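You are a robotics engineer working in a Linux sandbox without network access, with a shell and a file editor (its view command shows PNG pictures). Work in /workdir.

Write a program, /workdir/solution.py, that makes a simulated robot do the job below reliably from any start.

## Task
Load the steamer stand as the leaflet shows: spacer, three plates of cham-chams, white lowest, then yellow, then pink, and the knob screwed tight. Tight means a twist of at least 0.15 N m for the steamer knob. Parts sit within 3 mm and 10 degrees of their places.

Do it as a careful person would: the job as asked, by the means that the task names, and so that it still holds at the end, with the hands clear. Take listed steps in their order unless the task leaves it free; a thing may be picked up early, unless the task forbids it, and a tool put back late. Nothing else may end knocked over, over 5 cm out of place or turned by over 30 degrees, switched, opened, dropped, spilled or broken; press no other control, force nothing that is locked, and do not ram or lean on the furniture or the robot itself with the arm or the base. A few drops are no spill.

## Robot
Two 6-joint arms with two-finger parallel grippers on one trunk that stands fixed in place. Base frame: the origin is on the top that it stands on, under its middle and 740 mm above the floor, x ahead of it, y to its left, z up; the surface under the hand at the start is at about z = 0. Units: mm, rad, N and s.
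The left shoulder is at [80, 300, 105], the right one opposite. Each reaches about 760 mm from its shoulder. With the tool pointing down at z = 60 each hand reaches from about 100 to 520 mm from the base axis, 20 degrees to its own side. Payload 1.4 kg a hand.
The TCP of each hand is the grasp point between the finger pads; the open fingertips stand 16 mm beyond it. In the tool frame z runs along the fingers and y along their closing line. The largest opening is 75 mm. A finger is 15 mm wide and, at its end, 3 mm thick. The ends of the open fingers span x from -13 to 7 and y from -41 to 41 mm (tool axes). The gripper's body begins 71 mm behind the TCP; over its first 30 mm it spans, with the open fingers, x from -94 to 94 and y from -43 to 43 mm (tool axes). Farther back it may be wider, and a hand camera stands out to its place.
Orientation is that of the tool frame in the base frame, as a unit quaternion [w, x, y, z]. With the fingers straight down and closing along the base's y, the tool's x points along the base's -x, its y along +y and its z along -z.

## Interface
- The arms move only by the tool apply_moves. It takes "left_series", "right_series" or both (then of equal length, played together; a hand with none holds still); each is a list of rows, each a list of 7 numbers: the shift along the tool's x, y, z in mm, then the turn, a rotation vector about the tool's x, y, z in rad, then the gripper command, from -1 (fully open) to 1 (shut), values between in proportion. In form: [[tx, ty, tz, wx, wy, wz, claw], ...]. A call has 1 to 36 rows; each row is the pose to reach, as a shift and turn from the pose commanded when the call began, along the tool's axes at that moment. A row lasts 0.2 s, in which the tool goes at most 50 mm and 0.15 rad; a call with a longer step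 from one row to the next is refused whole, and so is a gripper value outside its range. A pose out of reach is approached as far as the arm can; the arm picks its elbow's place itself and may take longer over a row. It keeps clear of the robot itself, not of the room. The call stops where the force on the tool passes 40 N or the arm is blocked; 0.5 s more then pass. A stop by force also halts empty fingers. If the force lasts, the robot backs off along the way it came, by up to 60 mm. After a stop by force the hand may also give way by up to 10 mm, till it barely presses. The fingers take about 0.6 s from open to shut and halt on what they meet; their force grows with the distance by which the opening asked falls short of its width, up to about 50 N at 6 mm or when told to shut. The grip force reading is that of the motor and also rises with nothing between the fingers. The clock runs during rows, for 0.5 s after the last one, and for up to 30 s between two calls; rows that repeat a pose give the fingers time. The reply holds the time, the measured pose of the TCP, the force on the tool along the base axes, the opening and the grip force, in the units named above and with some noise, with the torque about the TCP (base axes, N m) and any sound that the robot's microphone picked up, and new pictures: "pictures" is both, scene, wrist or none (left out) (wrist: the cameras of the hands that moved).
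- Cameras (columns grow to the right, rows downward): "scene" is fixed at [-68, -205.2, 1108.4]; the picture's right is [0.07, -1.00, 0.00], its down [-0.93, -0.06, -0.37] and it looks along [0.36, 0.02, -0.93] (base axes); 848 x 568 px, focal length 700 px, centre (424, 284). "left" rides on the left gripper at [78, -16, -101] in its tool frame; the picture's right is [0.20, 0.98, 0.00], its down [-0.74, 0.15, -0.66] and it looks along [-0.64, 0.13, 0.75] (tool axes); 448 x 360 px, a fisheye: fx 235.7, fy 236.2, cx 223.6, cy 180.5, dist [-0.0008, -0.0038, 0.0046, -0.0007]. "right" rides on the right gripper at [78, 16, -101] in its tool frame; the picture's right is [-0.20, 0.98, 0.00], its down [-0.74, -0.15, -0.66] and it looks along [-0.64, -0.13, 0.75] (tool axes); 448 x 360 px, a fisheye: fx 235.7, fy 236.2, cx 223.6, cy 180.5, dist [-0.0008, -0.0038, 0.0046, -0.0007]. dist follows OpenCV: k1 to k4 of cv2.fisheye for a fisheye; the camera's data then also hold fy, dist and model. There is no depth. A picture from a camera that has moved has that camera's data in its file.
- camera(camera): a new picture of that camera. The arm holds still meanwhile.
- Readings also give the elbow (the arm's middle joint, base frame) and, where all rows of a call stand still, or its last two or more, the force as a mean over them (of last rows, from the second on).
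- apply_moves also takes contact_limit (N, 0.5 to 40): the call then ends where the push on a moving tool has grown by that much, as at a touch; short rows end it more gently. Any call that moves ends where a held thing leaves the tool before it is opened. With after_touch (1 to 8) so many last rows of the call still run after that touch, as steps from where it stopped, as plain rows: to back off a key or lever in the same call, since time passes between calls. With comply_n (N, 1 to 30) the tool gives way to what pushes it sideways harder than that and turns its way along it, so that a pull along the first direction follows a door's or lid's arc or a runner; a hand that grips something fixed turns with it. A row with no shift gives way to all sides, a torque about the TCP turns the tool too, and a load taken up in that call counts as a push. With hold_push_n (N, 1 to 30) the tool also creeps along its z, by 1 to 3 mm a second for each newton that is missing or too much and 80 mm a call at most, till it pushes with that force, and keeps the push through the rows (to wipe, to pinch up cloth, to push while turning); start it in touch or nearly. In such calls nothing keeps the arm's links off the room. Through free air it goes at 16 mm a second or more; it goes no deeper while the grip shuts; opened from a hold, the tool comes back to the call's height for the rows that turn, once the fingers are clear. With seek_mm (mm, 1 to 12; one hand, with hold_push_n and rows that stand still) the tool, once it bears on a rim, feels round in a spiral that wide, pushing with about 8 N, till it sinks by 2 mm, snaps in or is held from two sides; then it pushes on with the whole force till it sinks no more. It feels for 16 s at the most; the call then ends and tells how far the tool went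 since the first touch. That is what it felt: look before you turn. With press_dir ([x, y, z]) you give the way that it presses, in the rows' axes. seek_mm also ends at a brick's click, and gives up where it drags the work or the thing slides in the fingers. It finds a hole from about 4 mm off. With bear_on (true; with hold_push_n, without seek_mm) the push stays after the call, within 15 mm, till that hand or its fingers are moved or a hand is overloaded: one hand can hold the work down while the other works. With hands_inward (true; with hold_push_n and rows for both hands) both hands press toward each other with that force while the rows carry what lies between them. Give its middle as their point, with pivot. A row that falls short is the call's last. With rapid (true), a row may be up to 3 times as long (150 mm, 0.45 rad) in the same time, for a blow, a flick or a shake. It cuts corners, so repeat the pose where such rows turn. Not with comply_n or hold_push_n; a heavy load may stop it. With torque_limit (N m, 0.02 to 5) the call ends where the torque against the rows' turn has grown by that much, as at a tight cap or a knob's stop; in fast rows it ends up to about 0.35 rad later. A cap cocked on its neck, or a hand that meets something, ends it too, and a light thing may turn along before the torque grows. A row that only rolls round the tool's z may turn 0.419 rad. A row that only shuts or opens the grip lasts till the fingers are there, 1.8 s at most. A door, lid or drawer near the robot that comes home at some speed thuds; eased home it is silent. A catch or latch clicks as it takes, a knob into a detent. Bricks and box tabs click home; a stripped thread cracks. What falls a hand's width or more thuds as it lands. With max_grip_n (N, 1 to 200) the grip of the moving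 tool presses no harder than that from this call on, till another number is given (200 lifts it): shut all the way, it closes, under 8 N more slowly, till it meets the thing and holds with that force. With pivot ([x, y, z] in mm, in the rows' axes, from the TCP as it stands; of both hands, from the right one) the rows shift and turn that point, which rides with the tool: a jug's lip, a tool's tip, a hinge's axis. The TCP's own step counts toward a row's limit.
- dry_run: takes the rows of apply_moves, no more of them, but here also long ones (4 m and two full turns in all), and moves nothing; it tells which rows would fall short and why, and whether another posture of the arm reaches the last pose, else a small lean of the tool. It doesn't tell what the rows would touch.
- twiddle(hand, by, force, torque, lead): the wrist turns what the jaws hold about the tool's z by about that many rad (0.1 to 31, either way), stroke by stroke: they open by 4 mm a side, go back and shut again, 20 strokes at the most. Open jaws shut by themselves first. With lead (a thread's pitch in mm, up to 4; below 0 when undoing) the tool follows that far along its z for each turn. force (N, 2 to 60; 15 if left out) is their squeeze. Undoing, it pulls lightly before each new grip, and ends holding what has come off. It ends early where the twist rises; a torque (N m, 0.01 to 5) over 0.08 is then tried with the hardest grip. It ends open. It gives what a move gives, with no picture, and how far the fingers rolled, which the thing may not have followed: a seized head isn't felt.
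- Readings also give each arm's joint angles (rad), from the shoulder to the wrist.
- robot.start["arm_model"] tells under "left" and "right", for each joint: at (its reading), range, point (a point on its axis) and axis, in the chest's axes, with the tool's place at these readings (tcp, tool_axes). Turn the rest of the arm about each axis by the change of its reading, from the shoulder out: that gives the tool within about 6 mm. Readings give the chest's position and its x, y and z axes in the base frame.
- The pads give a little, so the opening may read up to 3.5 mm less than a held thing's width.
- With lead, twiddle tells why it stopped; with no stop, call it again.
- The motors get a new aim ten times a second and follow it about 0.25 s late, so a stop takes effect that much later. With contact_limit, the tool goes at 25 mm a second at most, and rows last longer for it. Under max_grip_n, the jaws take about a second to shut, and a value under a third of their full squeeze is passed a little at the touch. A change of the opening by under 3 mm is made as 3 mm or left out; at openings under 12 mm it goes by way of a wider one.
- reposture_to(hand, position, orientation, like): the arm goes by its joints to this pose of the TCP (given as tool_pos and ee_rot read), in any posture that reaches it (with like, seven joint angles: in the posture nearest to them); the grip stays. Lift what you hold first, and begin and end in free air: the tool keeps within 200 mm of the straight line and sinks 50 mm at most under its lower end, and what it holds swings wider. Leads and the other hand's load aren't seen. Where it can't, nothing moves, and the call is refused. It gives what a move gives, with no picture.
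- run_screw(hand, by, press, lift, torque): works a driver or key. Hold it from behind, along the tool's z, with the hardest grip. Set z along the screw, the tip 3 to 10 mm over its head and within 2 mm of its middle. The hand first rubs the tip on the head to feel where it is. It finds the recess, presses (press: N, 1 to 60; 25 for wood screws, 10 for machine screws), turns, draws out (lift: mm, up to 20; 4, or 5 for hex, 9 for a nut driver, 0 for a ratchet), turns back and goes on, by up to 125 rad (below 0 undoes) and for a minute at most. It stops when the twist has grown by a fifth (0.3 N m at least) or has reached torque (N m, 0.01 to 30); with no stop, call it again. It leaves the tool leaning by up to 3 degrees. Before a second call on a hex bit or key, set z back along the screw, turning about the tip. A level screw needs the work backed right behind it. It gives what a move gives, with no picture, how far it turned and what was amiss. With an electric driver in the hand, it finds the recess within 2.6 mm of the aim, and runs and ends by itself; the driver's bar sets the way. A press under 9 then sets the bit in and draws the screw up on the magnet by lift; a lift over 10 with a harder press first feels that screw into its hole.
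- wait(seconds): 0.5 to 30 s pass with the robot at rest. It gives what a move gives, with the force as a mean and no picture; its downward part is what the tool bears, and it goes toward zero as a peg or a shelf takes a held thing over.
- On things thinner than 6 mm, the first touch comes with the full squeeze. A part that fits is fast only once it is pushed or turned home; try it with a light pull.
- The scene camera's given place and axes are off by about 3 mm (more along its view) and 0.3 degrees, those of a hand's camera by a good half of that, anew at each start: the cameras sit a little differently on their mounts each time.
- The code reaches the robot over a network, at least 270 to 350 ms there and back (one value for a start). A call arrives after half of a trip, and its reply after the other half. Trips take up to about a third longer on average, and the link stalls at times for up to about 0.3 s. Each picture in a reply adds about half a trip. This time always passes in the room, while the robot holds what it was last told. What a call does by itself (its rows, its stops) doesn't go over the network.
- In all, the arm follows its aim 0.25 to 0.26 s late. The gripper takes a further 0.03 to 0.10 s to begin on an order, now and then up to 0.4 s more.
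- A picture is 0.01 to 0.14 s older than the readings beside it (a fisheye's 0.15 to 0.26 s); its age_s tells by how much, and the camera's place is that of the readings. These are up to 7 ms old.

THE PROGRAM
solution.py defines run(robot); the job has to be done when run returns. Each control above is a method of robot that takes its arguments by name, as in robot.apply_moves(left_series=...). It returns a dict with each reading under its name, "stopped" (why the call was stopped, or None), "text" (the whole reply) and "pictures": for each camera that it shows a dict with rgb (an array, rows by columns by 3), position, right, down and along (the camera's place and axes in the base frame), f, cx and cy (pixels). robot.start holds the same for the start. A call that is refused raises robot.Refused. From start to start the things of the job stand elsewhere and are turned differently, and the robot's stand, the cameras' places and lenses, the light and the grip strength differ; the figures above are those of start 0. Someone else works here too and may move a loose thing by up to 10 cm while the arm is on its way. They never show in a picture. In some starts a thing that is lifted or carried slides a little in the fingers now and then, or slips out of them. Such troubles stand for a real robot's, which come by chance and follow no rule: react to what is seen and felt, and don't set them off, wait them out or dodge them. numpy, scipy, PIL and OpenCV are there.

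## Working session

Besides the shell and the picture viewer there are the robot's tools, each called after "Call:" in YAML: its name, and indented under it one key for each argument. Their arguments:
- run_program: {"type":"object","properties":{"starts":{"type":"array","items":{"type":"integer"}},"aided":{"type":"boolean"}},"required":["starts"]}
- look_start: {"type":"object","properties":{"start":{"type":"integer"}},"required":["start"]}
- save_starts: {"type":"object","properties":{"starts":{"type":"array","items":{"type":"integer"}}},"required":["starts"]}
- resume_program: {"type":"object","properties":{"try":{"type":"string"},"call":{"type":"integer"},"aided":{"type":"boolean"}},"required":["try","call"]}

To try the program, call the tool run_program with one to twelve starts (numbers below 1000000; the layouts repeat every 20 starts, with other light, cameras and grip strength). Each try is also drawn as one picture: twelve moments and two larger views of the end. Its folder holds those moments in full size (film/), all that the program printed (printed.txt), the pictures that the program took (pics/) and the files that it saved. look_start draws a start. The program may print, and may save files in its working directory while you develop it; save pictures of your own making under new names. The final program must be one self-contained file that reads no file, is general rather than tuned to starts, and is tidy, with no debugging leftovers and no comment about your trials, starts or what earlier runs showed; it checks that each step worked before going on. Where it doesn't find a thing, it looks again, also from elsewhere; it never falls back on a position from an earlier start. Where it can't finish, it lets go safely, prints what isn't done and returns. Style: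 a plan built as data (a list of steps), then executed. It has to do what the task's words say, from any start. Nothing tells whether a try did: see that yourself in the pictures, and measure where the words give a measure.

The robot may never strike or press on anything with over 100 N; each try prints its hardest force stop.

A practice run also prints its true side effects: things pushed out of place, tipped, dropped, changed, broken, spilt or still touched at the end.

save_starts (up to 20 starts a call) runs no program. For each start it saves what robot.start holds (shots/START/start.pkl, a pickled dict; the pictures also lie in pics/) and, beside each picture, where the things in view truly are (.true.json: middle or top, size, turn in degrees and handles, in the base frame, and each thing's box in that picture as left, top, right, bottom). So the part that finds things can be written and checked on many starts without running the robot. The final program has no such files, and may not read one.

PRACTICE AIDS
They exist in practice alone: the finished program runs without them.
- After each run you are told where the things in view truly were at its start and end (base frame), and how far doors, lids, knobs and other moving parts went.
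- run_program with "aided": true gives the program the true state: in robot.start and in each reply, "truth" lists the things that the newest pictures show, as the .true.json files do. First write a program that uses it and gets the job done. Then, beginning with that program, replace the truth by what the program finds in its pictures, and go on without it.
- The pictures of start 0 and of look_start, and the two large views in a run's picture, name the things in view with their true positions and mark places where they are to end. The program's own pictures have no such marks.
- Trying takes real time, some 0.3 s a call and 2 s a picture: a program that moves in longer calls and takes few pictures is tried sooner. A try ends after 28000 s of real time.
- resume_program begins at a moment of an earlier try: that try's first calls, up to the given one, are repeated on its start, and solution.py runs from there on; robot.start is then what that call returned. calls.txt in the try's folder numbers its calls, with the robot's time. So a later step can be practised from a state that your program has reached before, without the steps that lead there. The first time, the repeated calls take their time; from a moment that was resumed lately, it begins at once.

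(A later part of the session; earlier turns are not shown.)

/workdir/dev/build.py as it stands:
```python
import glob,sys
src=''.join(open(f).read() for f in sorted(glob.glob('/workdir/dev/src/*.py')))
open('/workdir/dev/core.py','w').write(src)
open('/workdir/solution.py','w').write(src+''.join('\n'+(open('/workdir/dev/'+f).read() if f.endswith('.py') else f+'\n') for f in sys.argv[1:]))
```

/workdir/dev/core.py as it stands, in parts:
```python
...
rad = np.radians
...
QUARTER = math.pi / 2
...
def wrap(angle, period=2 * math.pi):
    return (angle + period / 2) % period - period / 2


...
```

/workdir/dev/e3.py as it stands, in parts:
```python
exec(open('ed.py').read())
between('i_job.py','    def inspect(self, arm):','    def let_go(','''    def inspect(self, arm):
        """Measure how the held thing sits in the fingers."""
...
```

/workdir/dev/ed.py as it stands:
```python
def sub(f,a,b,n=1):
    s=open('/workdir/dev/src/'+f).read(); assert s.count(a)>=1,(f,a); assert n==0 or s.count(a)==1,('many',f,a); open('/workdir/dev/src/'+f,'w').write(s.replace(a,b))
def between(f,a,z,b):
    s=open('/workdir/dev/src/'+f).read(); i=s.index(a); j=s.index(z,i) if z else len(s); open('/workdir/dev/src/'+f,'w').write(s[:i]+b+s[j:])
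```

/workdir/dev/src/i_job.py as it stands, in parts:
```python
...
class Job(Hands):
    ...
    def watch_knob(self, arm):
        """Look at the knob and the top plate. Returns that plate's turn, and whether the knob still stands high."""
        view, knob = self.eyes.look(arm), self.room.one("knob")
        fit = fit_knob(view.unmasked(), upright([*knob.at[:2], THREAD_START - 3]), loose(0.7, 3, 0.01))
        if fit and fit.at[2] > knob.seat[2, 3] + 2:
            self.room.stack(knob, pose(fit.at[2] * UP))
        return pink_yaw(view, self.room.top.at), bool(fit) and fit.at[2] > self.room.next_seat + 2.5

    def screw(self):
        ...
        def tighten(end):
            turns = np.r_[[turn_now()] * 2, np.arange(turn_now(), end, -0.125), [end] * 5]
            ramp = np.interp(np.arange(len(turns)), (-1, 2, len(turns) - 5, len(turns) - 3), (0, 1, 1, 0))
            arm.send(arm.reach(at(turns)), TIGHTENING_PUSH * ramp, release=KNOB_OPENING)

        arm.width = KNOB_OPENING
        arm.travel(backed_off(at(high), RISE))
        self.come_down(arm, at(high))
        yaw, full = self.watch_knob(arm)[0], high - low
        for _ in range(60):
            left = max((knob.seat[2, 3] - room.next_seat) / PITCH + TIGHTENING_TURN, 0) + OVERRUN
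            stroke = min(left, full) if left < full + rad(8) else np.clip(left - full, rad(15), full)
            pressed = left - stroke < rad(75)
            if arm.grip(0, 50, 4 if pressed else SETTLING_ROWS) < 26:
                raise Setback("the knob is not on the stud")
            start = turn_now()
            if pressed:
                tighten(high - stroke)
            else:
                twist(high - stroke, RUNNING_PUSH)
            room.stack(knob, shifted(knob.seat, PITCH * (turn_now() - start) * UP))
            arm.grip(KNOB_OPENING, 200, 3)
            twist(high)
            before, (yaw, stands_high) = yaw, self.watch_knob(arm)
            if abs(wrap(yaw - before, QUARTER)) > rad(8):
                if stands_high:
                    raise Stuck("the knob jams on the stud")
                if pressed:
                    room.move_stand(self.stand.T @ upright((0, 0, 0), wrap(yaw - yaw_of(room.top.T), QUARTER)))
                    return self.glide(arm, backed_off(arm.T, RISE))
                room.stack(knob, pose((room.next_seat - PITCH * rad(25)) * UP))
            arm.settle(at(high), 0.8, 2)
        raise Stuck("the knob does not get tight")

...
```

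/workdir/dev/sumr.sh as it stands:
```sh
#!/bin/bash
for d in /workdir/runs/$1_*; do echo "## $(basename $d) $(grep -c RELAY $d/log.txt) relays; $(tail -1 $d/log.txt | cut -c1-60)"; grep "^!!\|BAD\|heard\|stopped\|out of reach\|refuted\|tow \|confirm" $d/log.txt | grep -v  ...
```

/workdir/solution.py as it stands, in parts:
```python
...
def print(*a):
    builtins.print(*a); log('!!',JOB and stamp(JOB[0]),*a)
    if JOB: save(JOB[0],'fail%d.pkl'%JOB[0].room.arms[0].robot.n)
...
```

```bash
cd /workdir/dev; cp -r src src_bak14; python3 - <<'E'
exec(open('ed.py').read())
sub('i_job.py',"yaw, full = self.watch_knob(arm)[0], high - low","(yaw, stands_high), full = self.watch_knob(arm), high - low")
sub('i_job.py',"""            before, (yaw, stands_high) = yaw, self.watch_knob(arm)
            if abs(wrap(yaw - before, QUARTER)) > rad(8):
                if stands_high:
""","""            before, stood_high, (yaw, stands_high) = yaw, stands_high, self.watch_knob(arm)
            if abs(wrap(yaw - before, QUARTER)) > rad(8):
                if stood_high and stands_high:
""")
E
./sumr.sh 068 200 | grep -v confirm
```

```text
## 068_start124 7 relays; == end [830 v145 t2063] cpu 79 MB 266
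   [3] right hand out of reach, approached as far as the arm can: row 6 (row 6: joint 4 at its end (1 is at the shoulder); short by 7.0 mm and 0.035 rad)
   [452] stopped in row 6 (right hand): the held thing left the tool; the commanded pose is now the measured one
!! [453 v88 t1013] lay the pink cham-chams in it: the right arm did not get through: stopped in row 6 (right hand): the held thing left the tool; the commanded pose is now the measured one
   [542] stopped in row 6 (right hand): the held thing left the tool; the commanded pose is now the measured one
!! [543 v102 t1180] lay the pink cham-chams in it: the right arm did not get through: stopped in row 6 (right hand): the held thing left the tool; the commanded pose is now the measured one
!! [563 v105 t1213] lay the pink cham-chams in it: the hand cannot get down to the pink cham-cham
!! [580 v106 t1240] lay the pink cham-chams in it: the hand cannot get down to the pink cham-cham
   [612] stopped in row 6 (right hand): the held thing left the tool; the commanded pose is now the measured one
!! [613 v110 t1301] lay the pink cham-chams in it: the right arm did not get through: stopped in row 6 (right hand): the held thing left the tool; the commanded pose is now the measured one
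## 068_start22 3 relays; == end [718 v133 t1930] cpu 76 MB 231
!! [319 v69 t787] lay the yellow cham-chams in it: the yellow cham-cham is not where it was
## 068_start29 10 relays; !! [916 v164 t2284] STUCK the knob jams on the stud
   [180] stopped in row 6 (left hand): the held thing left the tool; the commanded pose is now the measured one
!! [181 v46 t462] put plate 1 on the stand: the left arm did not get through: stopped in row 6 (left hand): the held thing left the tool; the commanded pose is now the measured one
   [423] stopped in row 6 (left hand): the held thing left the tool; the commanded pose is now the measured one
!! [424 v85 t961] lay the yellow cham-chams in it: the left arm did not get through: stopped in row 6 (left hand): the held thing left the tool; the commanded pose is now the measured one
!! [488 v98 t1095] put plate 3 on the stand: the plate is not where it was
!! [622 v120 t1363] lay the pink cham-chams in it: the hand cannot get down to the pink cham-cham
!! [640 v121 t1386] lay the pink cham-chams in it: the hand cannot get down to the pink cham-cham
!! [916 v164 t2284] STUCK the knob jams on the stud
## 068_start39 4 relays; == end [825 v152 t2173] cpu 79 MB 272
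[463 v89 t1080] tow [143. 334.  10.] [ 62. -21.  -0.] 45
   [469] left hand out of reach, approached as far as the arm can: row 2 (row 2: the arm would meet the robot's body; short by 4.0 mm and 0.0 rad)
   [471] left hand out of reach, approached as far as the arm can: row 1 (row 1: the arm would meet the robot's body; short by 7.0 mm and 0.0 rad)
[509 v99 t1169] tow [524. 827.   0.] [-86. -98.  -0.] 0
## 068_start59 6 relays; == end [844 v161 t2195] cpu 87 MB 274
   [61] left hand out of reach, approached as far as the arm can: row 32 (row 32: the arm would meet the robot's body; short by 4.0 mm and 0.035 rad)
!! [62 v23 t198] put the spacer on the stand: a pose is out of the left arm's reach
   [210] stopped in row 12 (left hand): the held thing left the tool; the commanded pose is now the measured one
!! [211 v49 t524] lay the white cham-chams in it: the left arm did not get through: stopped in row 12 (left hand): the held thing left the tool; the commanded pose is now the measured one
[407 v86 t947] tow [142. 333.  10.] [ 62. -20.  -0.] 45
   [414] left hand out of reach, approached as far as the arm can: row 3 (row 3: the arm would meet the robot's body; short by 5.0 mm and 0.0 rad)
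   [416] left hand out of reach, approached as far as the arm can: row 1 (row 1: the arm would meet the robot's body; short by 6.0 mm and 0.0 rad)
[449 v96 t1053] tow [522. 825.  -0.] [-86. -98.  -0.] 0
   [572] stopped in row 6 (left hand): the held thing left the tool; the commanded pose is now the measured one
!! [573 v118 t1309] lay the pink cham-chams in it: the left arm did not get through: stopped in row 6 (left hand): the held thing left the tool; the commanded pose is now the measured one
   [615] stopped in row 5 (left hand): the held thing left the tool; the commanded pose is now the measured one
!! [616 v125 t1401] lay the pink cham-chams in it: the left arm did not get through: stopped in row 5 (left hand): the held thing left the tool; the commanded pose is now the measured one
## 068_start79 4 relays; == end [859 v148 t2143] cpu 91 MB 265
   [66] left hand out of reach, approached as far as the arm can: row 19 (row 19: the arm would meet the robot's body; short by 4.0 mm and 0.017 rad)
!! [67 v25 t199] put the spacer on the stand: a pose is out of the left arm's reach
   [264] left hand out of reach, approached as far as the arm can: row 2 (row 2: the arm would meet the robot's body; short by 4.0 mm and 0.0 rad)
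!! [265 v55 t606] lay the white cham-chams in it: the left arm did not get through: the robot would not go there
[438 v81 t956] tow [142. 333.  10.] [ 62. -20.  -0.] 45
   [447] left hand out of reach, approached as far as the arm can: row 2 (row 2: the arm would meet the robot's body; short by 5.0 mm and 0.0 rad)
   [449] left hand out of reach, approached as far as the arm can: row 1 (row 1: the arm would meet the robot's body; short by 8.0 mm and 0.017 rad)
[517 v96 t1132] tow [521. 825.  -0.] [-86. -98.  -0.] 0
```

```bash
cd /workdir/dev; cat src/h_choose.py
```

```text
# ---------------------------------------------------------------- choosing what to move, and how

Grasps = namedtuple("Grasps", "poses costs width opening")
Move = namedtuple("Move", "cost arm thing grasp width opening goal relay")

RISE, LOOKING, PEEPING, LETTING_GO = 45.0, 60.0, 44.0, 8.0
ON_THE_ROD, OVER_THE_ROD = 150.0, 188.0
KNOB_GRIP, KNOB_OPENING = 27.0, 46.0
FINGERTIPS = grid((-7.5, -2.5, 2.5, 7.5), (-1, 1), [16])


def round_grasps(height, width):
    """Tool poses in the frame of an upright round part."""
    heading, tilt = grid(rad(np.arange(0, 360, 7.5)), rad([-45, -35, -30, -25, -18, -12, 0, 12, 22, 30, 35, 40, 45, 50])).T
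    return Grasps(pose(height * UP, hand_axes(heading, tilt)), 3 * np.abs(tilt - rad(33)), width, width + 16)


def tip_grasps(skews, width, opening, depth, cost, height=0.0):
    """Tool poses in the frame of a low thing, with the closing line `skews` degrees off square to its length.
    The fingertips reach `depth` past its middle, which is at `height`."""
    tilts = np.arange(-32, 49 if height else 41, 8)
    half, skew, tilt, bank = rad(grid((0, 180), skews, tilts, [0] if any(skews) or height else [-16, -8, 0, 8, 16])).T
    on_pad = np.c_[np.clip(2 * tilt, -1, 1) * (7 - depth), 0 * tilt, 16 - depth * (1 - np.abs(bank))]
    axes = hand_axes(half + skew, tilt, bank)
    return Grasps(pose(height * UP - (axes @ on_pad[..., None])[..., 0], axes), cost + 2.5 * tilt**2 + 20 * bank**2, width, opening)


GRASPS = {"spacer": round_grasps(21, 18), "plate": round_grasps(33, 18), "knob": round_grasps(29, 32),
          "sweet": tip_grasps([0], 24, 34, 4.5, 0), "toppled spacer": tip_grasps([0], 18, 30, 4.5, 0, 9.5),
          "toppled knob": tip_grasps([0], 32, 46, 7, 0, 15.5), "upturned knob": tip_grasps([0], 32, 46, 4, 0, 8)}
SPACER_BY_THE_ENDS = tip_grasps([90], 24, 38, 4.5, 0, 9.5)
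BY_THE_ENDS = tip_grasps([90], 46, 56, 4.5, 2)
MAKESHIFTS = [tip_grasps([0], 24, 34, 1.5, 12), tip_grasps([90], 46, 56, 1.5, 14),
              tip_grasps([-20, 20], 28, 40, 4.5, 15), tip_grasps([-35, 35], 33, 44, 4.5, 20),
              tip_grasps([-55, -45, 45, 55], 39, 48, 4.5, 24)]
UNROLLING = [(0.85, 0), (0.66, 2), (0.4, 6)]  # the share of a roll that is undone (the rest goes by itself), and its cost
RIGHTING = {"toppled spacer": (85, 76, 68), "toppled knob": (70, 65, 60), "upturned knob": (92, 84, 76)}  # degrees, best first


def ways_to_move(thing):
    """Sets of grasps, each with the turn that the thing is given on its way, and a cost. What lies wrong is righted."""
    usual, level = GRASPS[thing.kind], np.eye(4)
    if thing.kind == "sweet":
        rolls = (QUARTER, -QUARTER) if thing.roll == QUARTER else (thing.roll,) * bool(thing.roll)
        return ([(BY_THE_ENDS, pose((0, 0, 0), spin(0, -share * roll)), cost) for share, cost in UNROLLING for roll in rolls]
                + [(grasps, level, 12 * bool(rolls)) for grasps in (usual, BY_THE_ENDS, *MAKESHIFTS)])
    if not thing.fallen:
        return [(usual, level, 0)]
    (part, lean), signs = LIES[thing.kind], [-1] if thing.kind == "toppled knob" else [-1, 1]
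    return ([(usual, leaning(part, lean + sign * rad(angle)) @ inverse(leaning(part, lean)), cost)
             for angle, cost in zip(RIGHTING[thing.kind], (0, 1, 3)) for sign in signs]
            + [(usual, level, 20)] + [(SPACER_BY_THE_ENDS, level, 20)] * (part == "spacer"))


def backed_off(T, by):
    """T lifted by so much, along the flats of the fingers."""
    closing = T[..., :3, 1]
    return shifted(T, by * unit(UP - closing * closing[..., 2:]))


def landing(T, width, level):
    """T lifted a little, and so far that the fingertips stay above the level as they let go."""
    lowest = carry(T, FINGERTIPS * (1, (width + LETTING_GO) / 2 + 3, 1))[..., 2].min(-1)
    return shifted(T, np.multiply.outer(np.maximum(level + 0.8 - lowest, 1.0), UP))


def strain(arm, T):
    """What it costs that the joints come near their limits, at each pose and above it."""
    leeway = np.minimum(arm.leeway(arm.reach(T)), arm.leeway(arm.reach(shifted(T, RISE * UP))))
    return np.where(leeway > 0.015, 8 * np.maximum(0.2 - leeway, 0), np.inf)


def looking_width(arm, T):
    """How far the fingers open so that the camera sees between them."""
    return LOOKING if arm.clearance(arm.reach(T), LOOKING)[0] > 3 else PEEPING


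def effort(arm, T, opening, skip=(), rise=RISE, opening_above=PEEPING):
    """What it costs to come down to each pose; infinite where that can't be done."""
    cost = strain(arm, T)
    for lift, width in ((0, opening), (6, opening), (rise / 2, opening), (rise, max(opening, opening_above))):
        alive = np.flatnonzero(np.isfinite(cost))
        free = arm.clearance(arm.reach(backed_off(T[alive], lift)), width, skip)
        cost[alive] += np.where(free > (2 if lift else 0.2), (lift > 0) * np.maximum(7 - free, 0)**2 / 14, np.inf)
    return cost


def swing(arm, T, most, opening, skip):
    """How far the hand can turn either way from T, about the upright through its middle."""
    turns = np.linspace(-most, most, 41)
    q = arm.reach(pose(T[:3, 3], spin(2, turns) @ T[:3, :3]))
    free = (arm.leeway(q) > 0.03) & (arm.clearance(q, opening, skip) > 1)
    runs = ndimage.label(free)[0]
    return turns[runs == runs[20]][[0, -1]] if free[20] else np.zeros(2)


class Planner:
    """Weighs the ways to get one of some things to one of some goals, directly or by a stop on the table."""

    SPOTS = grid(np.arange(130, 521, 26), np.arange(-520, 700, 26), [0])
    SAMPLE = np.unique(np.geomspace(1, 600, 48).astype(int)) - 1

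    def __init__(self, room, scout):
        self.room, self.scout, self.misses = room, scout, []

    def into_pockets(self, arm, goals):
        """For each goal and grasp of a cham-cham, the cost of setting it down there."""
        grasps, level = GRASPS["sweet"], self.room.top.at[2] + PLATE_TOP
        T = landing(goals[:, None] @ grasps.poses, grasps.width, level).reshape(-1, 4, 4)
        return effort(arm, T, grasps.width + LETTING_GO).reshape(len(goals), -1)

    def onto_rod(self, arm, goals, kind):
        """The same for a part that goes on the rod. It should go far down, and be free to turn."""
        grasps = GRASPS[kind]
        T = (goals[:, None] @ grasps.poses).reshape(-1, 4, 4)
        cost = effort(arm, T, grasps.width + LETTING_GO, (), OVER_THE_ROD - ON_THE_ROD, grasps.width + LETTING_GO)
        for turn in rad([-45, -30, 30, 45]) * (0.3 if kind == "plate" else 1):
            cost += np.minimum(strain(arm, pose(T[:, :3, 3], spin(2, turn) @ T[:, :3, :3]) - pose(20 * UP) + pose()), 4) / 2
        for depth in np.arange(20, ON_THE_ROD - self.room.next_seat, 20):
            alive = np.flatnonzero(np.isfinite(cost))
            q = arm.reach(shifted(T[alive], -depth * UP))
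            cost[alive] += 0.8 * (arm.clearance(q, grasps.width + LETTING_GO, self.room.stacked("plate")) < 2)
        return cost.reshape(len(goals), -1)

    def strokes(self, knob):
        """The arm and grasp that turn the knob best, and how far they can turn either way."""
        offers = []
        for arm in self.scout.arms:
            for heading, tilt in grid(rad(np.arange(-60, 61, 30)), rad([22, 30, 38, 46])):
                grasp = pose(KNOB_GRIP * UP, hand_axes(bearing(arm, knob.at) + heading, tilt))
                low, high = swing(arm, shifted(grasp, knob.at), rad(55), KNOB_OPENING, [knob])
                ends = upright(knob.at, np.array([low, 0, high])) @ grasp
                cost = np.minimum(strain(arm, ends), (9, 9, np.inf)).sum() + 2 * (tilt + low - high) + abs(heading) + 0.3 * arm.parked
                offers += [(cost, arm, grasp, low, high)] * bool(high - low > 0.7)
        if not (best := cheapest(offers)):
            raise Stuck("neither hand can turn the knob")
        return best

    def picks(self, arm, thing, grasps):
        """The cost of each grasp. It counts against one if it meets the board's edge or is like one that missed."""
        if thing.mark and self.room.top and self.shaded(thing):
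            return np.full(len(grasps.poses), np.inf)
        T = thing.T @ grasps.poses
        tips = carry(T, FINGERTIPS * (1, grasps.opening / 2 + 2, 1))
        on_the_board = np.minimum(BOARD_TOP + 1 - tips[..., 2], 3 - self.room.off_board(tips)).max(-1).clip(0)
        alike = sum(3 * (gap(T[:, :3, 3], miss[:3, 3]) < 18) * (np.abs(T[:, :3, 1] @ miss[:3, 1]) > 0.95)
                    * (1 + (T[:, :3, 2] @ miss[:3, 2] > 0.97)) for miss in self.misses)
        return grasps.costs + effort(arm, T, grasps.opening, [thing]) + 2 * on_the_board + alike + 0.5 * arm.parked

    def shaded(self, thing):
        """Whether the thing lies where a plate on the stand overhangs it."""
        return not thing.plate and gap(thing.parts()[0], self.room.one("stand").at).min() < PLATE_RIM + 3

    def cut_off(self, thing):
        """Whether the thing would be hard to take once the plates are on the stand."""
        self.room.things.append(Thing("stack", self.room.one("stand").T))
        least = min(self.picks(arm, thing, GRASPS[thing.kind]).min() for arm in self.scout.arms)
        self.room.things.pop()
        return self.shaded(thing) or least > 3 + min(self.picks(arm, thing, GRASPS[thing.kind]).min() for arm in self.scout.arms)

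    def best(self, things, goals, onward):
        """The next move. `onward` gives, for each arm, the cost of each goal and grasp."""
        grasps, moves = GRASPS[things[0].kind], []
        for thing in things:
            for arm, costs in onward.items():
                if not (thing.askew or thing.roll) and np.isfinite(costs).any():
                    total = costs + self.picks(arm, thing, grasps)
                    goal, k = np.unravel_index(total.argmin(), total.shape)
                    moves.append(Move(total.min(), arm, thing, grasps.poses[k], *grasps[2:], goals[goal], False))
        least = min(costs.min() for costs in onward.values())
        if min((move.cost for move in moves), default=np.inf) > least + 5:
            later = [(costs.min(0)[k] + grasps.costs[k], arm, k) for arm, costs in onward.items()
                     for k in np.argsort(costs.min(0) + grasps.costs)[:5]]
            moves += [move._replace(cost=move.cost + 3) for thing in things if (move := self.relay(thing, later))]
        return min((move for move in moves if np.isfinite(move.cost)), key=lambda move: move.cost, default=None)

    def elbow_room(self, thing, spots):
        """How far the thing would lie from its nearest neighbour on each spot."""
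        return np.min([other.distance(spots * (1, 1, 0) + (other.at[2] + 4) * UP) for other in self.room.things
                       if other is not thing and other.kind != "board"], 0) - thing.size

    def free_spots(self, thing):
        """Poses in which the thing could lie in the open, on the board or among the parts. None is used twice."""
        room, size = self.room, thing.size
        spots, off = self.SPOTS.copy(), room.off_board(self.SPOTS)
        free = (np.abs(off) > size + 12) & (gap(spots, room.one("stand").at) > size + 125)
        free &= np.min([gap(spots, foot) for foot in FOOT.values()], 0) > size + 120
        free &= ((off < 0) | (gap(spots[:, None], room.found_at).min(1) < 110)) & (self.elbow_room(thing, spots) > 22)
        ring = spots[:, None] + np.vstack([np.zeros(3), circle(size + 25, 0, 12)[0]])
        free &= ((room.heights[room.cells(ring)] == 0) & (room.to_cards[room.cells(ring)] > 30)
                 & (ring[..., 1] < room.left_wall - 30)).all(1)
        spots[:, 2] = BOARD_TOP * (off < 0) + SWEET_HALVES[2] * (thing.kind == "sweet")
        poses = upright(spots[free, None], rad(np.arange(0, 360, 15))).reshape(-1, 4, 4)
        for stop in thing.stops[-4:]:
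            poses = poses[(gap(poses[:, :3, 3], stop[:3, 3]) > 40) | (np.abs(wrap(yaw_of(poses) - yaw_of(stop), math.pi)) > rad(35))]
        return poses

    def relay(self, thing, later=None):
        """A move to a free spot, where one of the `later` grasps (cost, arm, index) is easy.
        For a fallen part that is its last and most slanted one, from which it can be righted."""
        spots, usual = self.free_spots(thing), GRASPS[thing.kind]
        if later is None:
            later = [(0, arm, k) for arm in self.scout.arms for k in ([-1] if thing.fallen else np.argsort(usual.costs)[:2])]
        later = [entry for entry in later if np.isfinite(entry[0])]
        if not later or not len(spots):
            return None
        second, moves = np.array([cost + strain(arm, spots @ usual.poses[k]) for cost, arm, k in later]), []
        for grasps, turn, penalty in ways_to_move(thing):
            for arm in self.scout.arms:
                if any(move.cost < grasps.costs.min() + penalty for move in moves):
                    continue
                after = turn @ grasps.poses
                lean = np.arccos(-after[:, 2, 2])
                picks = self.picks(arm, thing, grasps) + penalty + np.where(lean < rad(52), 2.5 * lean**2 * (turn[2, 2] < 1), np.inf)
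                for k in [k for k in np.argsort(picks)[:5] if np.isfinite(picks[k])]:
                    order = np.argsort(second.min(0) + strain(arm, spots @ after[k]) + gap(spots[:, :3, 3], thing.at) / 300)
                    near = order[self.SAMPLE[self.SAMPLE < len(order)]]
                    T = landing(spots[near] @ after[k], grasps.width, spots[near, 2, 3] // BOARD_TOP * BOARD_TOP)
                    cost = picks[k] + effort(arm, T, grasps.width + LETTING_GO, [thing]) + gap(T[:, :3, 3], thing.at) / 300
                    for way, (onward, taker, g) in enumerate(later):
                        if (served := (second[:, near].argmin(0) == way) & np.isfinite(cost)).any():
                            cost[served] += onward + effort(taker, spots[near[served]] @ usual.poses[g], usual.opening, [thing])
                    moves.append(Move(cost.min(), arm, thing, grasps.poses[k], *grasps[2:], spots[near[cost.argmin()]] @ turn, True))
        return min((move for move in moves if np.isfinite(move.cost)), key=lambda move: move.cost, default=None)

    def rake(self, thing):
        """An arm, a pose with a finger behind a low thing, a shift that sweeps it toward a free spot, and the opening."""
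        room, ways, offers = self.room, [], []
        axes = hand_axes(*rad(grid(np.arange(0, 360, 15), (-30, -15, 0, 15, 30, 45), (-36, -24, -12, -4, 0, 4, 12, 24, 36))).T)
        for to_spot in sorted((np.unique(self.free_spots(thing)[:, :3, 3], axis=0) - thing.at) * (1, 1, 0), key=norm):
            way, length = unit(to_spot), min(norm(to_spot), 60)
            path = thing.at + np.linspace(0.3, 1, 6)[:, None] * length * way
            if (norm(to_spot) > 220 or any(way @ other > 0.985 for other in ways) or self.elbow_room(thing, path).min() < 12 - thing.size
                    or (room.off_board(path).min() < 14 and not thing.bed)):
                continue
            ways.append(way)
            back, facing = ((thing.at - thing.parts()[0]) @ way).max(), unit(axes[:, :, 1] * (1, 1, 0)) @ way
            for arm, (opening, slack) in itertools.product(self.scout.arms, ((0, 13), (45, 5), (70, 5))):
                tip = 16 * axes[:, :, 2] - opening / 2 * np.sign(facing)[:, None] * axes[:, :, 1]
                T = pose((thing.at - (back + slack) * way) * (1, 1, 0) + (thing.bed + 6) * UP - tip, axes)
                shift, width = (length + slack) * way, max(opening, 1)
                cost = (4 + opening / 4) * (1 - np.abs(facing)) + 3 * abs(thing.T[:3, 0] @ way) + norm(to_spot) / 40
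                cost += effort(arm, T, width, opening_above=width) + 0.5 * arm.parked
                for share in (0, 0.5, 1):
                    alive = np.isfinite(cost)
                    there = shifted(T[alive], share * shift)
                    cost[alive] += effort(arm, there, width, [thing], opening_above=width) / 2
                offers.append((cost.min(), arm, T[cost.argmin()], shift, opening))
        return cheapest(offers)

    def tow(self, plate):
        """An arm, a pose with its shut fingers in a pocket, and a shift that brings the plate nearer to it."""
        offers, others = [], [thing for thing in self.room.things if thing is not plate]
        for arm in self.scout.arms:
            toward = bearing(arm, plate.at)
            pocket, heading, tilt = grid(yaw_of(plate.T) + QUARTER * np.arange(4), rad([-15, 0, 15]), rad([30, 36, 42, 48])).T
            axes = hand_axes(toward + heading, tilt)
            T = pose(plate.at + 56 * flat(pocket) + POCKET_FLOOR * UP - axes @ (FINGERTIPS[-1] * (1, 0, 1)), axes)
            cost = effort(arm, T, 1, [plate]) + 9 * np.abs(wrap(pocket - toward + math.pi))
            for turn, length in grid(rad(np.arange(-45, 46, 15)), (70, 100, 130)):
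                shift = -length * flat(toward + turn)
                way = plate.at + np.linspace(0.2, 1, 5)[:, None] * shift + 5 * UP
                if min(thing.distance(way).min() for thing in others) > PLATE_RIM + 3:
                    total = cost + effort(arm, shifted(T, shift), 1, [plate]) + gap(way[-1], FOOT[arm.side]) / 20
                    offers.append((total.min(), arm, T[total.argmin()], shift))
        return cheapest(offers)

    def stand_aside(self, way, thing=None):
        """An arm, a pose with its fingertips at the stud, and a shift of the stand about that way, away from the thing."""
        room, stand, offers = self.room, self.room.one("stand"), []
        for turn, length in grid(rad(np.arange(-75, 76, 15)), (25, 45)):
            shift = length * flat(math.atan2(way[1], way[0]) + turn)
            rim = stand.at + shift + circle(BASE_RIM + 4, 0, 24)[0]
            near = [other.distance(stand.at + shift + 8 * UP) for other in room.loose() if other is not thing]
            if min(near + [room.off_board(rim).min() + BASE_RIM]) < BASE_RIM + 4 or room.heights[room.cells(rim)].any():
                continue
            crowding = sum(np.maximum(PLATE_RIM + 35 - np.array(near), 0)) / 8 - length * math.cos(turn) / 4
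            for arm in self.scout.arms:
                heading, tilt = grid(rad(np.arange(-60, 61, 30)), rad([15, 25, 35])).T
                axes = hand_axes(bearing(arm, stand.at) + heading, tilt)
                T = pose(stand.at + (STUD_TOP - 2) * UP - 11 * axes[:, :, 2], axes)
                cost = crowding + effort(arm, T, PEEPING, [stand]) + strain(arm, shifted(T, shift)) + np.abs(heading)
                offers.append((cost.min(), arm, T[cost.argmin()], shift))
        return cheapest(offers)

    def rid(self, arm):
        """A move that puts down what the arm holds."""
        thing, grasp, spots = arm.held, inverse(arm.hold), self.free_spots(arm.held)
        spots = spots[np.argsort(strain(arm, spots @ grasp) + gap(spots[:, :3, 3], arm.T[:3, 3]) / 300)[:200]]
        T = landing(spots @ grasp, arm.opening, spots[:, 2, 3] // BOARD_TOP * BOARD_TOP)
        cost = effort(arm, T, arm.opening + LETTING_GO) + np.arange(len(T)) / 200
        if not np.isfinite(cost).any():
            raise Stuck(f"there is nowhere to put the {thing} down")
        return Move(cost.min(), arm, thing, grasp, arm.opening, None, spots[cost.argmin()], True)
```

```bash
cd /workdir/runs; grep -n -B5 -A6 "held thing left the tool; the" 068_start124/log.txt | grep -v "^.*!!.*held thing" | cut -c1-210 | head -70
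```

```text
119-   height 115.3 yaw -80
120-[441 v87 t987] stack [ 383.7 -109.8    0.1] y-92 TRUE [ 387. -104.  115.] y178 t0
121-== 8 [441 v87 t987] lay the pink cham-chams in it
122-[441 v87 t987] take right pink cham-cham at [ 369. -357.   22.] [  0. -57. -55. -53.] h21 t24 b0 -> [ 430. -112.  128.] h-30 t24 b0 w24 cost 0.9
123-   down [-0.1  0.1 -0.5]
124:   [452] stopped in row 6 (right hand): the held thing left the tool; the commanded pose is now the measured one
126-[464 v91 t1035] confirm pink cham-cham [ 373. -351.   22.]
127-[466 v92 t1040] take right pink cham-cham at [ 145. -231.   10.] [  0. -40. -77. -45.] h-29 t8 b-8 -> [ 382. -156.  128.] h63 t8 b-8 w24 cost 1.1
128-   down [ 0.3 -0.1  0.4]
129-   opening 24.1 7.1
130-   v93 in hand [-0.  -0.1  0.4 -0.  -0.5  0. ] 23.8 est [ 376. -156.  175.] TRUE [ 447. -223.   10.] y-18 t0
131-   down [0.3 0.3 0.2]
--
139-   opening 23.4 6.7
140-   v99 in hand [-0.  -0.1 -0.2 -0.4  0.   1. ] 23.4 est [ 431. -112.  175.] TRUE [ 435. -106.  175.] y-2 t1
141-   down [ 0.2 -0.3 -0.4]
142-[535 v101 t1162] take right pink cham-cham askew at [ 298. -250.   13.] [ -3. -11.   0. -11.] h28 t24 b0 -> [ 286. -234.   10.] h89 t24 b0 w24 cost 4.3 RELAY
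143-   down [ 0.3  0.3 -0.4]
144:   [542] stopped in row 6 (right hand): the held thing left the tool; the commanded pose is now the measured one
146-[550 v103 t1192] confirm pink cham-cham [ 297. -251.   13.]
147-[552 v104 t1195] take right pink cham-cham askew at [ 297. -251.   13.] [0. 0. 0. 0.] h25 t40 b0 -> [ 286. -234.   10.] h75 t40 b0 w24 cost 8.1 RELAY
148-   down [-4.8 -0.5 -4. ]
149-!! [563 v105 t1213] lay the pink cham-chams in it: the hand cannot get down to the pink cham-cham
150-[567 v105 t1218] take right pink cham-cham askew at [ 297. -252.   13.] [0. 0. 0. 0.] h-67 t32 b0 -> [ 286. -234.   10.] h90 t32 b0 w46 cost 10.1 RELAY
151-   down [ 0.4  1.  -4.2]
--
156-   v107 in hand [-0.  -0.1 -0.2  0.3  5.5 -1. ] 24.8 est [ 274. -235.   55.] TRUE [ 279. -229.   54.] y-92 t16
157-   down [-0.3  0.3 -0.2]
158-   v108 put [ 287.9 -235.9   10. ] [ 25. -20.  -9. -18.] TRUE [ 292. -232.   10.] y-92 t0
159-[604 v109 t1284] take right pink cham-cham at [ 288. -236.   10.] [  0. -45. -34. -43.] h72 t32 b0 -> [385. -64. 128.] h52 t32 b0 w24 cost 0.8
160-   down [-0.3 -0.3  0.3]
161:   [612] stopped in row 6 (right hand): the held thing left the tool; the commanded pose is now the measured one
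163-[620 v111 t1311] confirm pink cham-cham [ 288. -233.   10.]
164-[624 v113 t1320] take right pink cham-cham at [ 287. -233.   10.] [  0. -24. -20. -36.] h70 t16 b-8 -> [385. -64. 128.] h52 t16 b-8 w24 cost 4.1
165-   down [0.3 0.2 0.4]
166-   opening 24.4 2.4
167-   v114 in hand [ 0.5 -0.   0.7  0.1 -1.2 -0.1] 23.8 est [379. -65. 175.] TRUE [384. -59. 172.] y-92 t8
168-   down [0.2 0.2 0.6]
```

```bash
cd /workdir/runs; sed -n '/^\[5[0-9][0-9] /,/^\[66[0-9] /p' 068_start124/log.txt | cut -c1-200 | head -70
```

```text
[510 v98 t1121] take right pink cham-cham at [ 371. -352.   22.] [  0. -42. -31. -13.] h18 t40 b0 -> [ 429. -112.  128.] h-30 t40 b0 w24 cost 4.2
   down [0.3 0.  0.3]
   opening 23.4 6.7
   v99 in hand [-0.  -0.1 -0.2 -0.4  0.   1. ] 23.4 est [ 431. -112.  175.] TRUE [ 435. -106.  175.] y-2 t1
   down [ 0.2 -0.3 -0.4]
[535 v101 t1162] take right pink cham-cham askew at [ 298. -250.   13.] [ -3. -11.   0. -11.] h28 t24 b0 -> [ 286. -234.   10.] h89 t24 b0 w24 cost 4.3 RELAY
   down [ 0.3  0.3 -0.4]
   [542] stopped in row 6 (right hand): the held thing left the tool; the commanded pose is now the measured one
!! [543 v102 t1180] lay the pink cham-chams in it: the right arm did not get through: stopped in row 6 (right hand): the held thing left the tool; the commanded pose is now the measured one
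[550 v103 t1192] confirm pink cham-cham [ 297. -251.   13.]
[552 v104 t1195] take right pink cham-cham askew at [ 297. -251.   13.] [0. 0. 0. 0.] h25 t40 b0 -> [ 286. -234.   10.] h75 t40 b0 w24 cost 8.1 RELAY
   down [-4.8 -0.5 -4. ]
!! [563 v105 t1213] lay the pink cham-chams in it: the hand cannot get down to the pink cham-cham
[567 v105 t1218] take right pink cham-cham askew at [ 297. -252.   13.] [0. 0. 0. 0.] h-67 t32 b0 -> [ 286. -234.   10.] h90 t32 b0 w46 cost 10.1 RELAY
   down [ 0.4  1.  -4.2]
!! [580 v106 t1240] lay the pink cham-chams in it: the hand cannot get down to the pink cham-cham
[585 v106 t1246] take right pink cham-cham askew at [ 297. -251.   12.] [0. 0. 0. 0.] h23 t31 b-16 -> [ 286. -234.   10.] h75 t31 b-16 w24 cost 12.4 RELAY
   down [-0.3 -0.1 -0.5]
   opening 24.8 4.9
   v107 in hand [-0.  -0.1 -0.2  0.3  5.5 -1. ] 24.8 est [ 274. -235.   55.] TRUE [ 279. -229.   54.] y-92 t16
   down [-0.3  0.3 -0.2]
   v108 put [ 287.9 -235.9   10. ] [ 25. -20.  -9. -18.] TRUE [ 292. -232.   10.] y-92 t0
[604 v109 t1284] take right pink cham-cham at [ 288. -236.   10.] [  0. -45. -34. -43.] h72 t32 b0 -> [385. -64. 128.] h52 t32 b0 w24 cost 0.8
   down [-0.3 -0.3  0.3]
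   [612] stopped in row 6 (right hand): the held thing left the tool; the commanded pose is now the measured one
!! [613 v110 t1301] lay the pink cham-chams in it: the right arm did not get through: stopped in row 6 (right hand): the held thing left the tool; the commanded pose is now the measured one
[620 v111 t1311] confirm pink cham-cham [ 288. -233.   10.]
[624 v113 t1320] take right pink cham-cham at [ 287. -233.   10.] [  0. -24. -20. -36.] h70 t16 b-8 -> [385. -64. 128.] h52 t16 b-8 w24 cost 4.1
   down [0.3 0.2 0.4]
   opening 24.4 2.4
   v114 in hand [ 0.5 -0.   0.7  0.1 -1.2 -0.1] 23.8 est [379. -65. 175.] TRUE [384. -59. 172.] y-92 t8
   down [0.2 0.2 0.6]
   pocket 0 [ 0.   0.6 -0.2] y0 t1 
   pocket 3 [ 1.  -0.4 -0.2] y0 t1 
   pocket 2 [ 1.  -0.4 -0.2] y1 t1 
== 9 [644 v116 t1355] set the knob on the stud
[644 v116 t1355] take right knob at [ 110. -142.   -0.]  h47 t35 b0 -> [ 383. -110.  150.] h-3 t35 b0 w32 cost 0.1
   down [0.2 0.3 0.3]
   opening 31.0 28.4
   v117 in hand [ 0.2 -0.3  0.  -1.  -1.4  0.5] 31.0 est [ 110. -143.   43.] 
[659 v120 t1387] stack [ 383.  -110.     0.2] y-92 TRUE [ 387. -104.  115.] y178 t1
   v120 in hand [0.5 0.2 0.4 0.7 1.2 0.6] 31.0 est [ 382. -111.  186.] 
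   height 161.1 yaw -93
== 10 [672 v121 t1408] screw the knob tight
   strokes right tilt 46 [-55.  55.]
[676 v123 t1415] stack [ 383.  -110.     0.3] y-92 TRUE [ 387. -104.  115.] y178 t1
   down [-0.2 -0.2  0.6]
   v140 left 335 pink 2 False TRUE [ 387. -104.  115.] y-180 t2
   v141 left 225 pink 2 False TRUE [ 387. -104.  115.] y-180 t2
   v142 left 115 pink 2 False TRUE [ 387. -104.  115.] y-180 t2
   v143 left 85 pink 2 False TRUE [ 387. -104.  115.] y-180 t2
   v144 left -23 pink -39 False TRUE [ 385. -100.  115.] y142 t1
   final p0:0,0 p3:2,-1 p2:0,1
   final y3:1,1 y1:0,1 y0:3,0 y2:-2,0
   final w3:0,1 w0:2,0 w1:0,-1 w2:0,-1
== 11 [828 v145 t2056] take the hands away
== end [830 v145 t2063] cpu 79 MB 266
```

```bash
cd /workdir/dev; python3 build.py; cd ..; python3 - <<'E'
import ast,re,collections
s=open('solution.py').read(); t=ast.parse(s)
names=collections.Counter(re.findall(r'[A-Za-z_]\w*',s))
for n in ast.walk(t):
    if isinstance(n,(ast.FunctionDef,ast.ClassDef)) and names[n.name]<2 and not n.name.startswith('__'): print('unused def',n.name)
    if isinstance(n,ast.Name) and isinstance(n.ctx,ast.Store) and names[n.id]<2: print('unused name',n.id)
    if isinstance(n,ast.Attribute) and isinstance(n.ctx,ast.Store) and names[n.attr]<2: print('unused attr',n.attr)
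    if isinstance(n,(ast.Import,ast.ImportFrom)):
        for a in n.names:
            if names[(a.asname or a.name).split('.')[0]]<2: print('unused import',a.name)
for f in ast.walk(t):
    if isinstance(f,ast.FunctionDef):
        src=ast.get_source_segment(s,f); c=collections.Counter(re.findall(r'[A-Za-z_]\w*',src))
        for n in ast.walk(f):
            if isinstance(n,ast.Name) and isinstance(n.ctx,ast.Store) and c[n.id]<2 and n.id!='_': print('unused local',f.name,n.id)
        for a in f.args.args:
            if c[a.arg]<2 and a.arg!='self': print('unused arg',f.name,a.arg)
L=s.split('\n'); print(len(L),'lines; >130:',sum(len(l)>130 for l in L),'max',max(map(len,L)))
E
head -30 solution.py; grep -n "#" solution.py | grep -v "# ----" | cut -c1-190
```

```text
unused arg decided view
2669 lines; >130: 10 max 137
import contextlib
import copy
import functools
import itertools
import math
from collections import namedtuple

import cv2
import numpy as np
from scipy import ndimage
from scipy.sparse.csgraph import dijkstra
from scipy.spatial.transform import Rotation

rad = np.radians
norm = np.linalg.norm
UP = np.array([0.0, 0.0, 1.0])
QUARTER = math.pi / 2


class Setback(Exception):
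    """A step did not work, but may at another attempt."""


class Stuck(Exception):
    """The job cannot be carried on."""


def cheapest(offers):
    """Of tuples that begin with their cost, the rest of the best feasible one."""
    return min((offer for offer in offers if np.isfinite(offer[0])), key=lambda offer: offer[0], default=[0])[1:]
222:# The ways a cham-cham can lie, as rolls about its length, and the height of its middle in each.
225:# Each kind as cylinders (radius, bottom, top) about its own z; a cham-cham is a capsule about its x.
237:# The ways a spacer or knob can lie, each a kind of its own: which part it is, and how far its axis leans toward x.
441:# How an arm differs from its readings: joint zeros, shift and tilt of its foot, shift and turn of its
442:# camera, and the flex per N m of the four joints that bear weight. What is usual, and how far it strays.
482:    # -- from readings to the truth and back
535:    # -- keeping clear
606:    # -- moving
1887:UNROLLING = [(0.85, 0), (0.66, 2), (0.4, 6)]  # the share of a roll that is undone (the rest goes by itself), and its cost
1888:RIGHTING = {"toppled spacer": (85, 76, 68), "toppled knob": (70, 65, 60), "upturned knob": (92, 84, 76)}  # degrees, best first
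```

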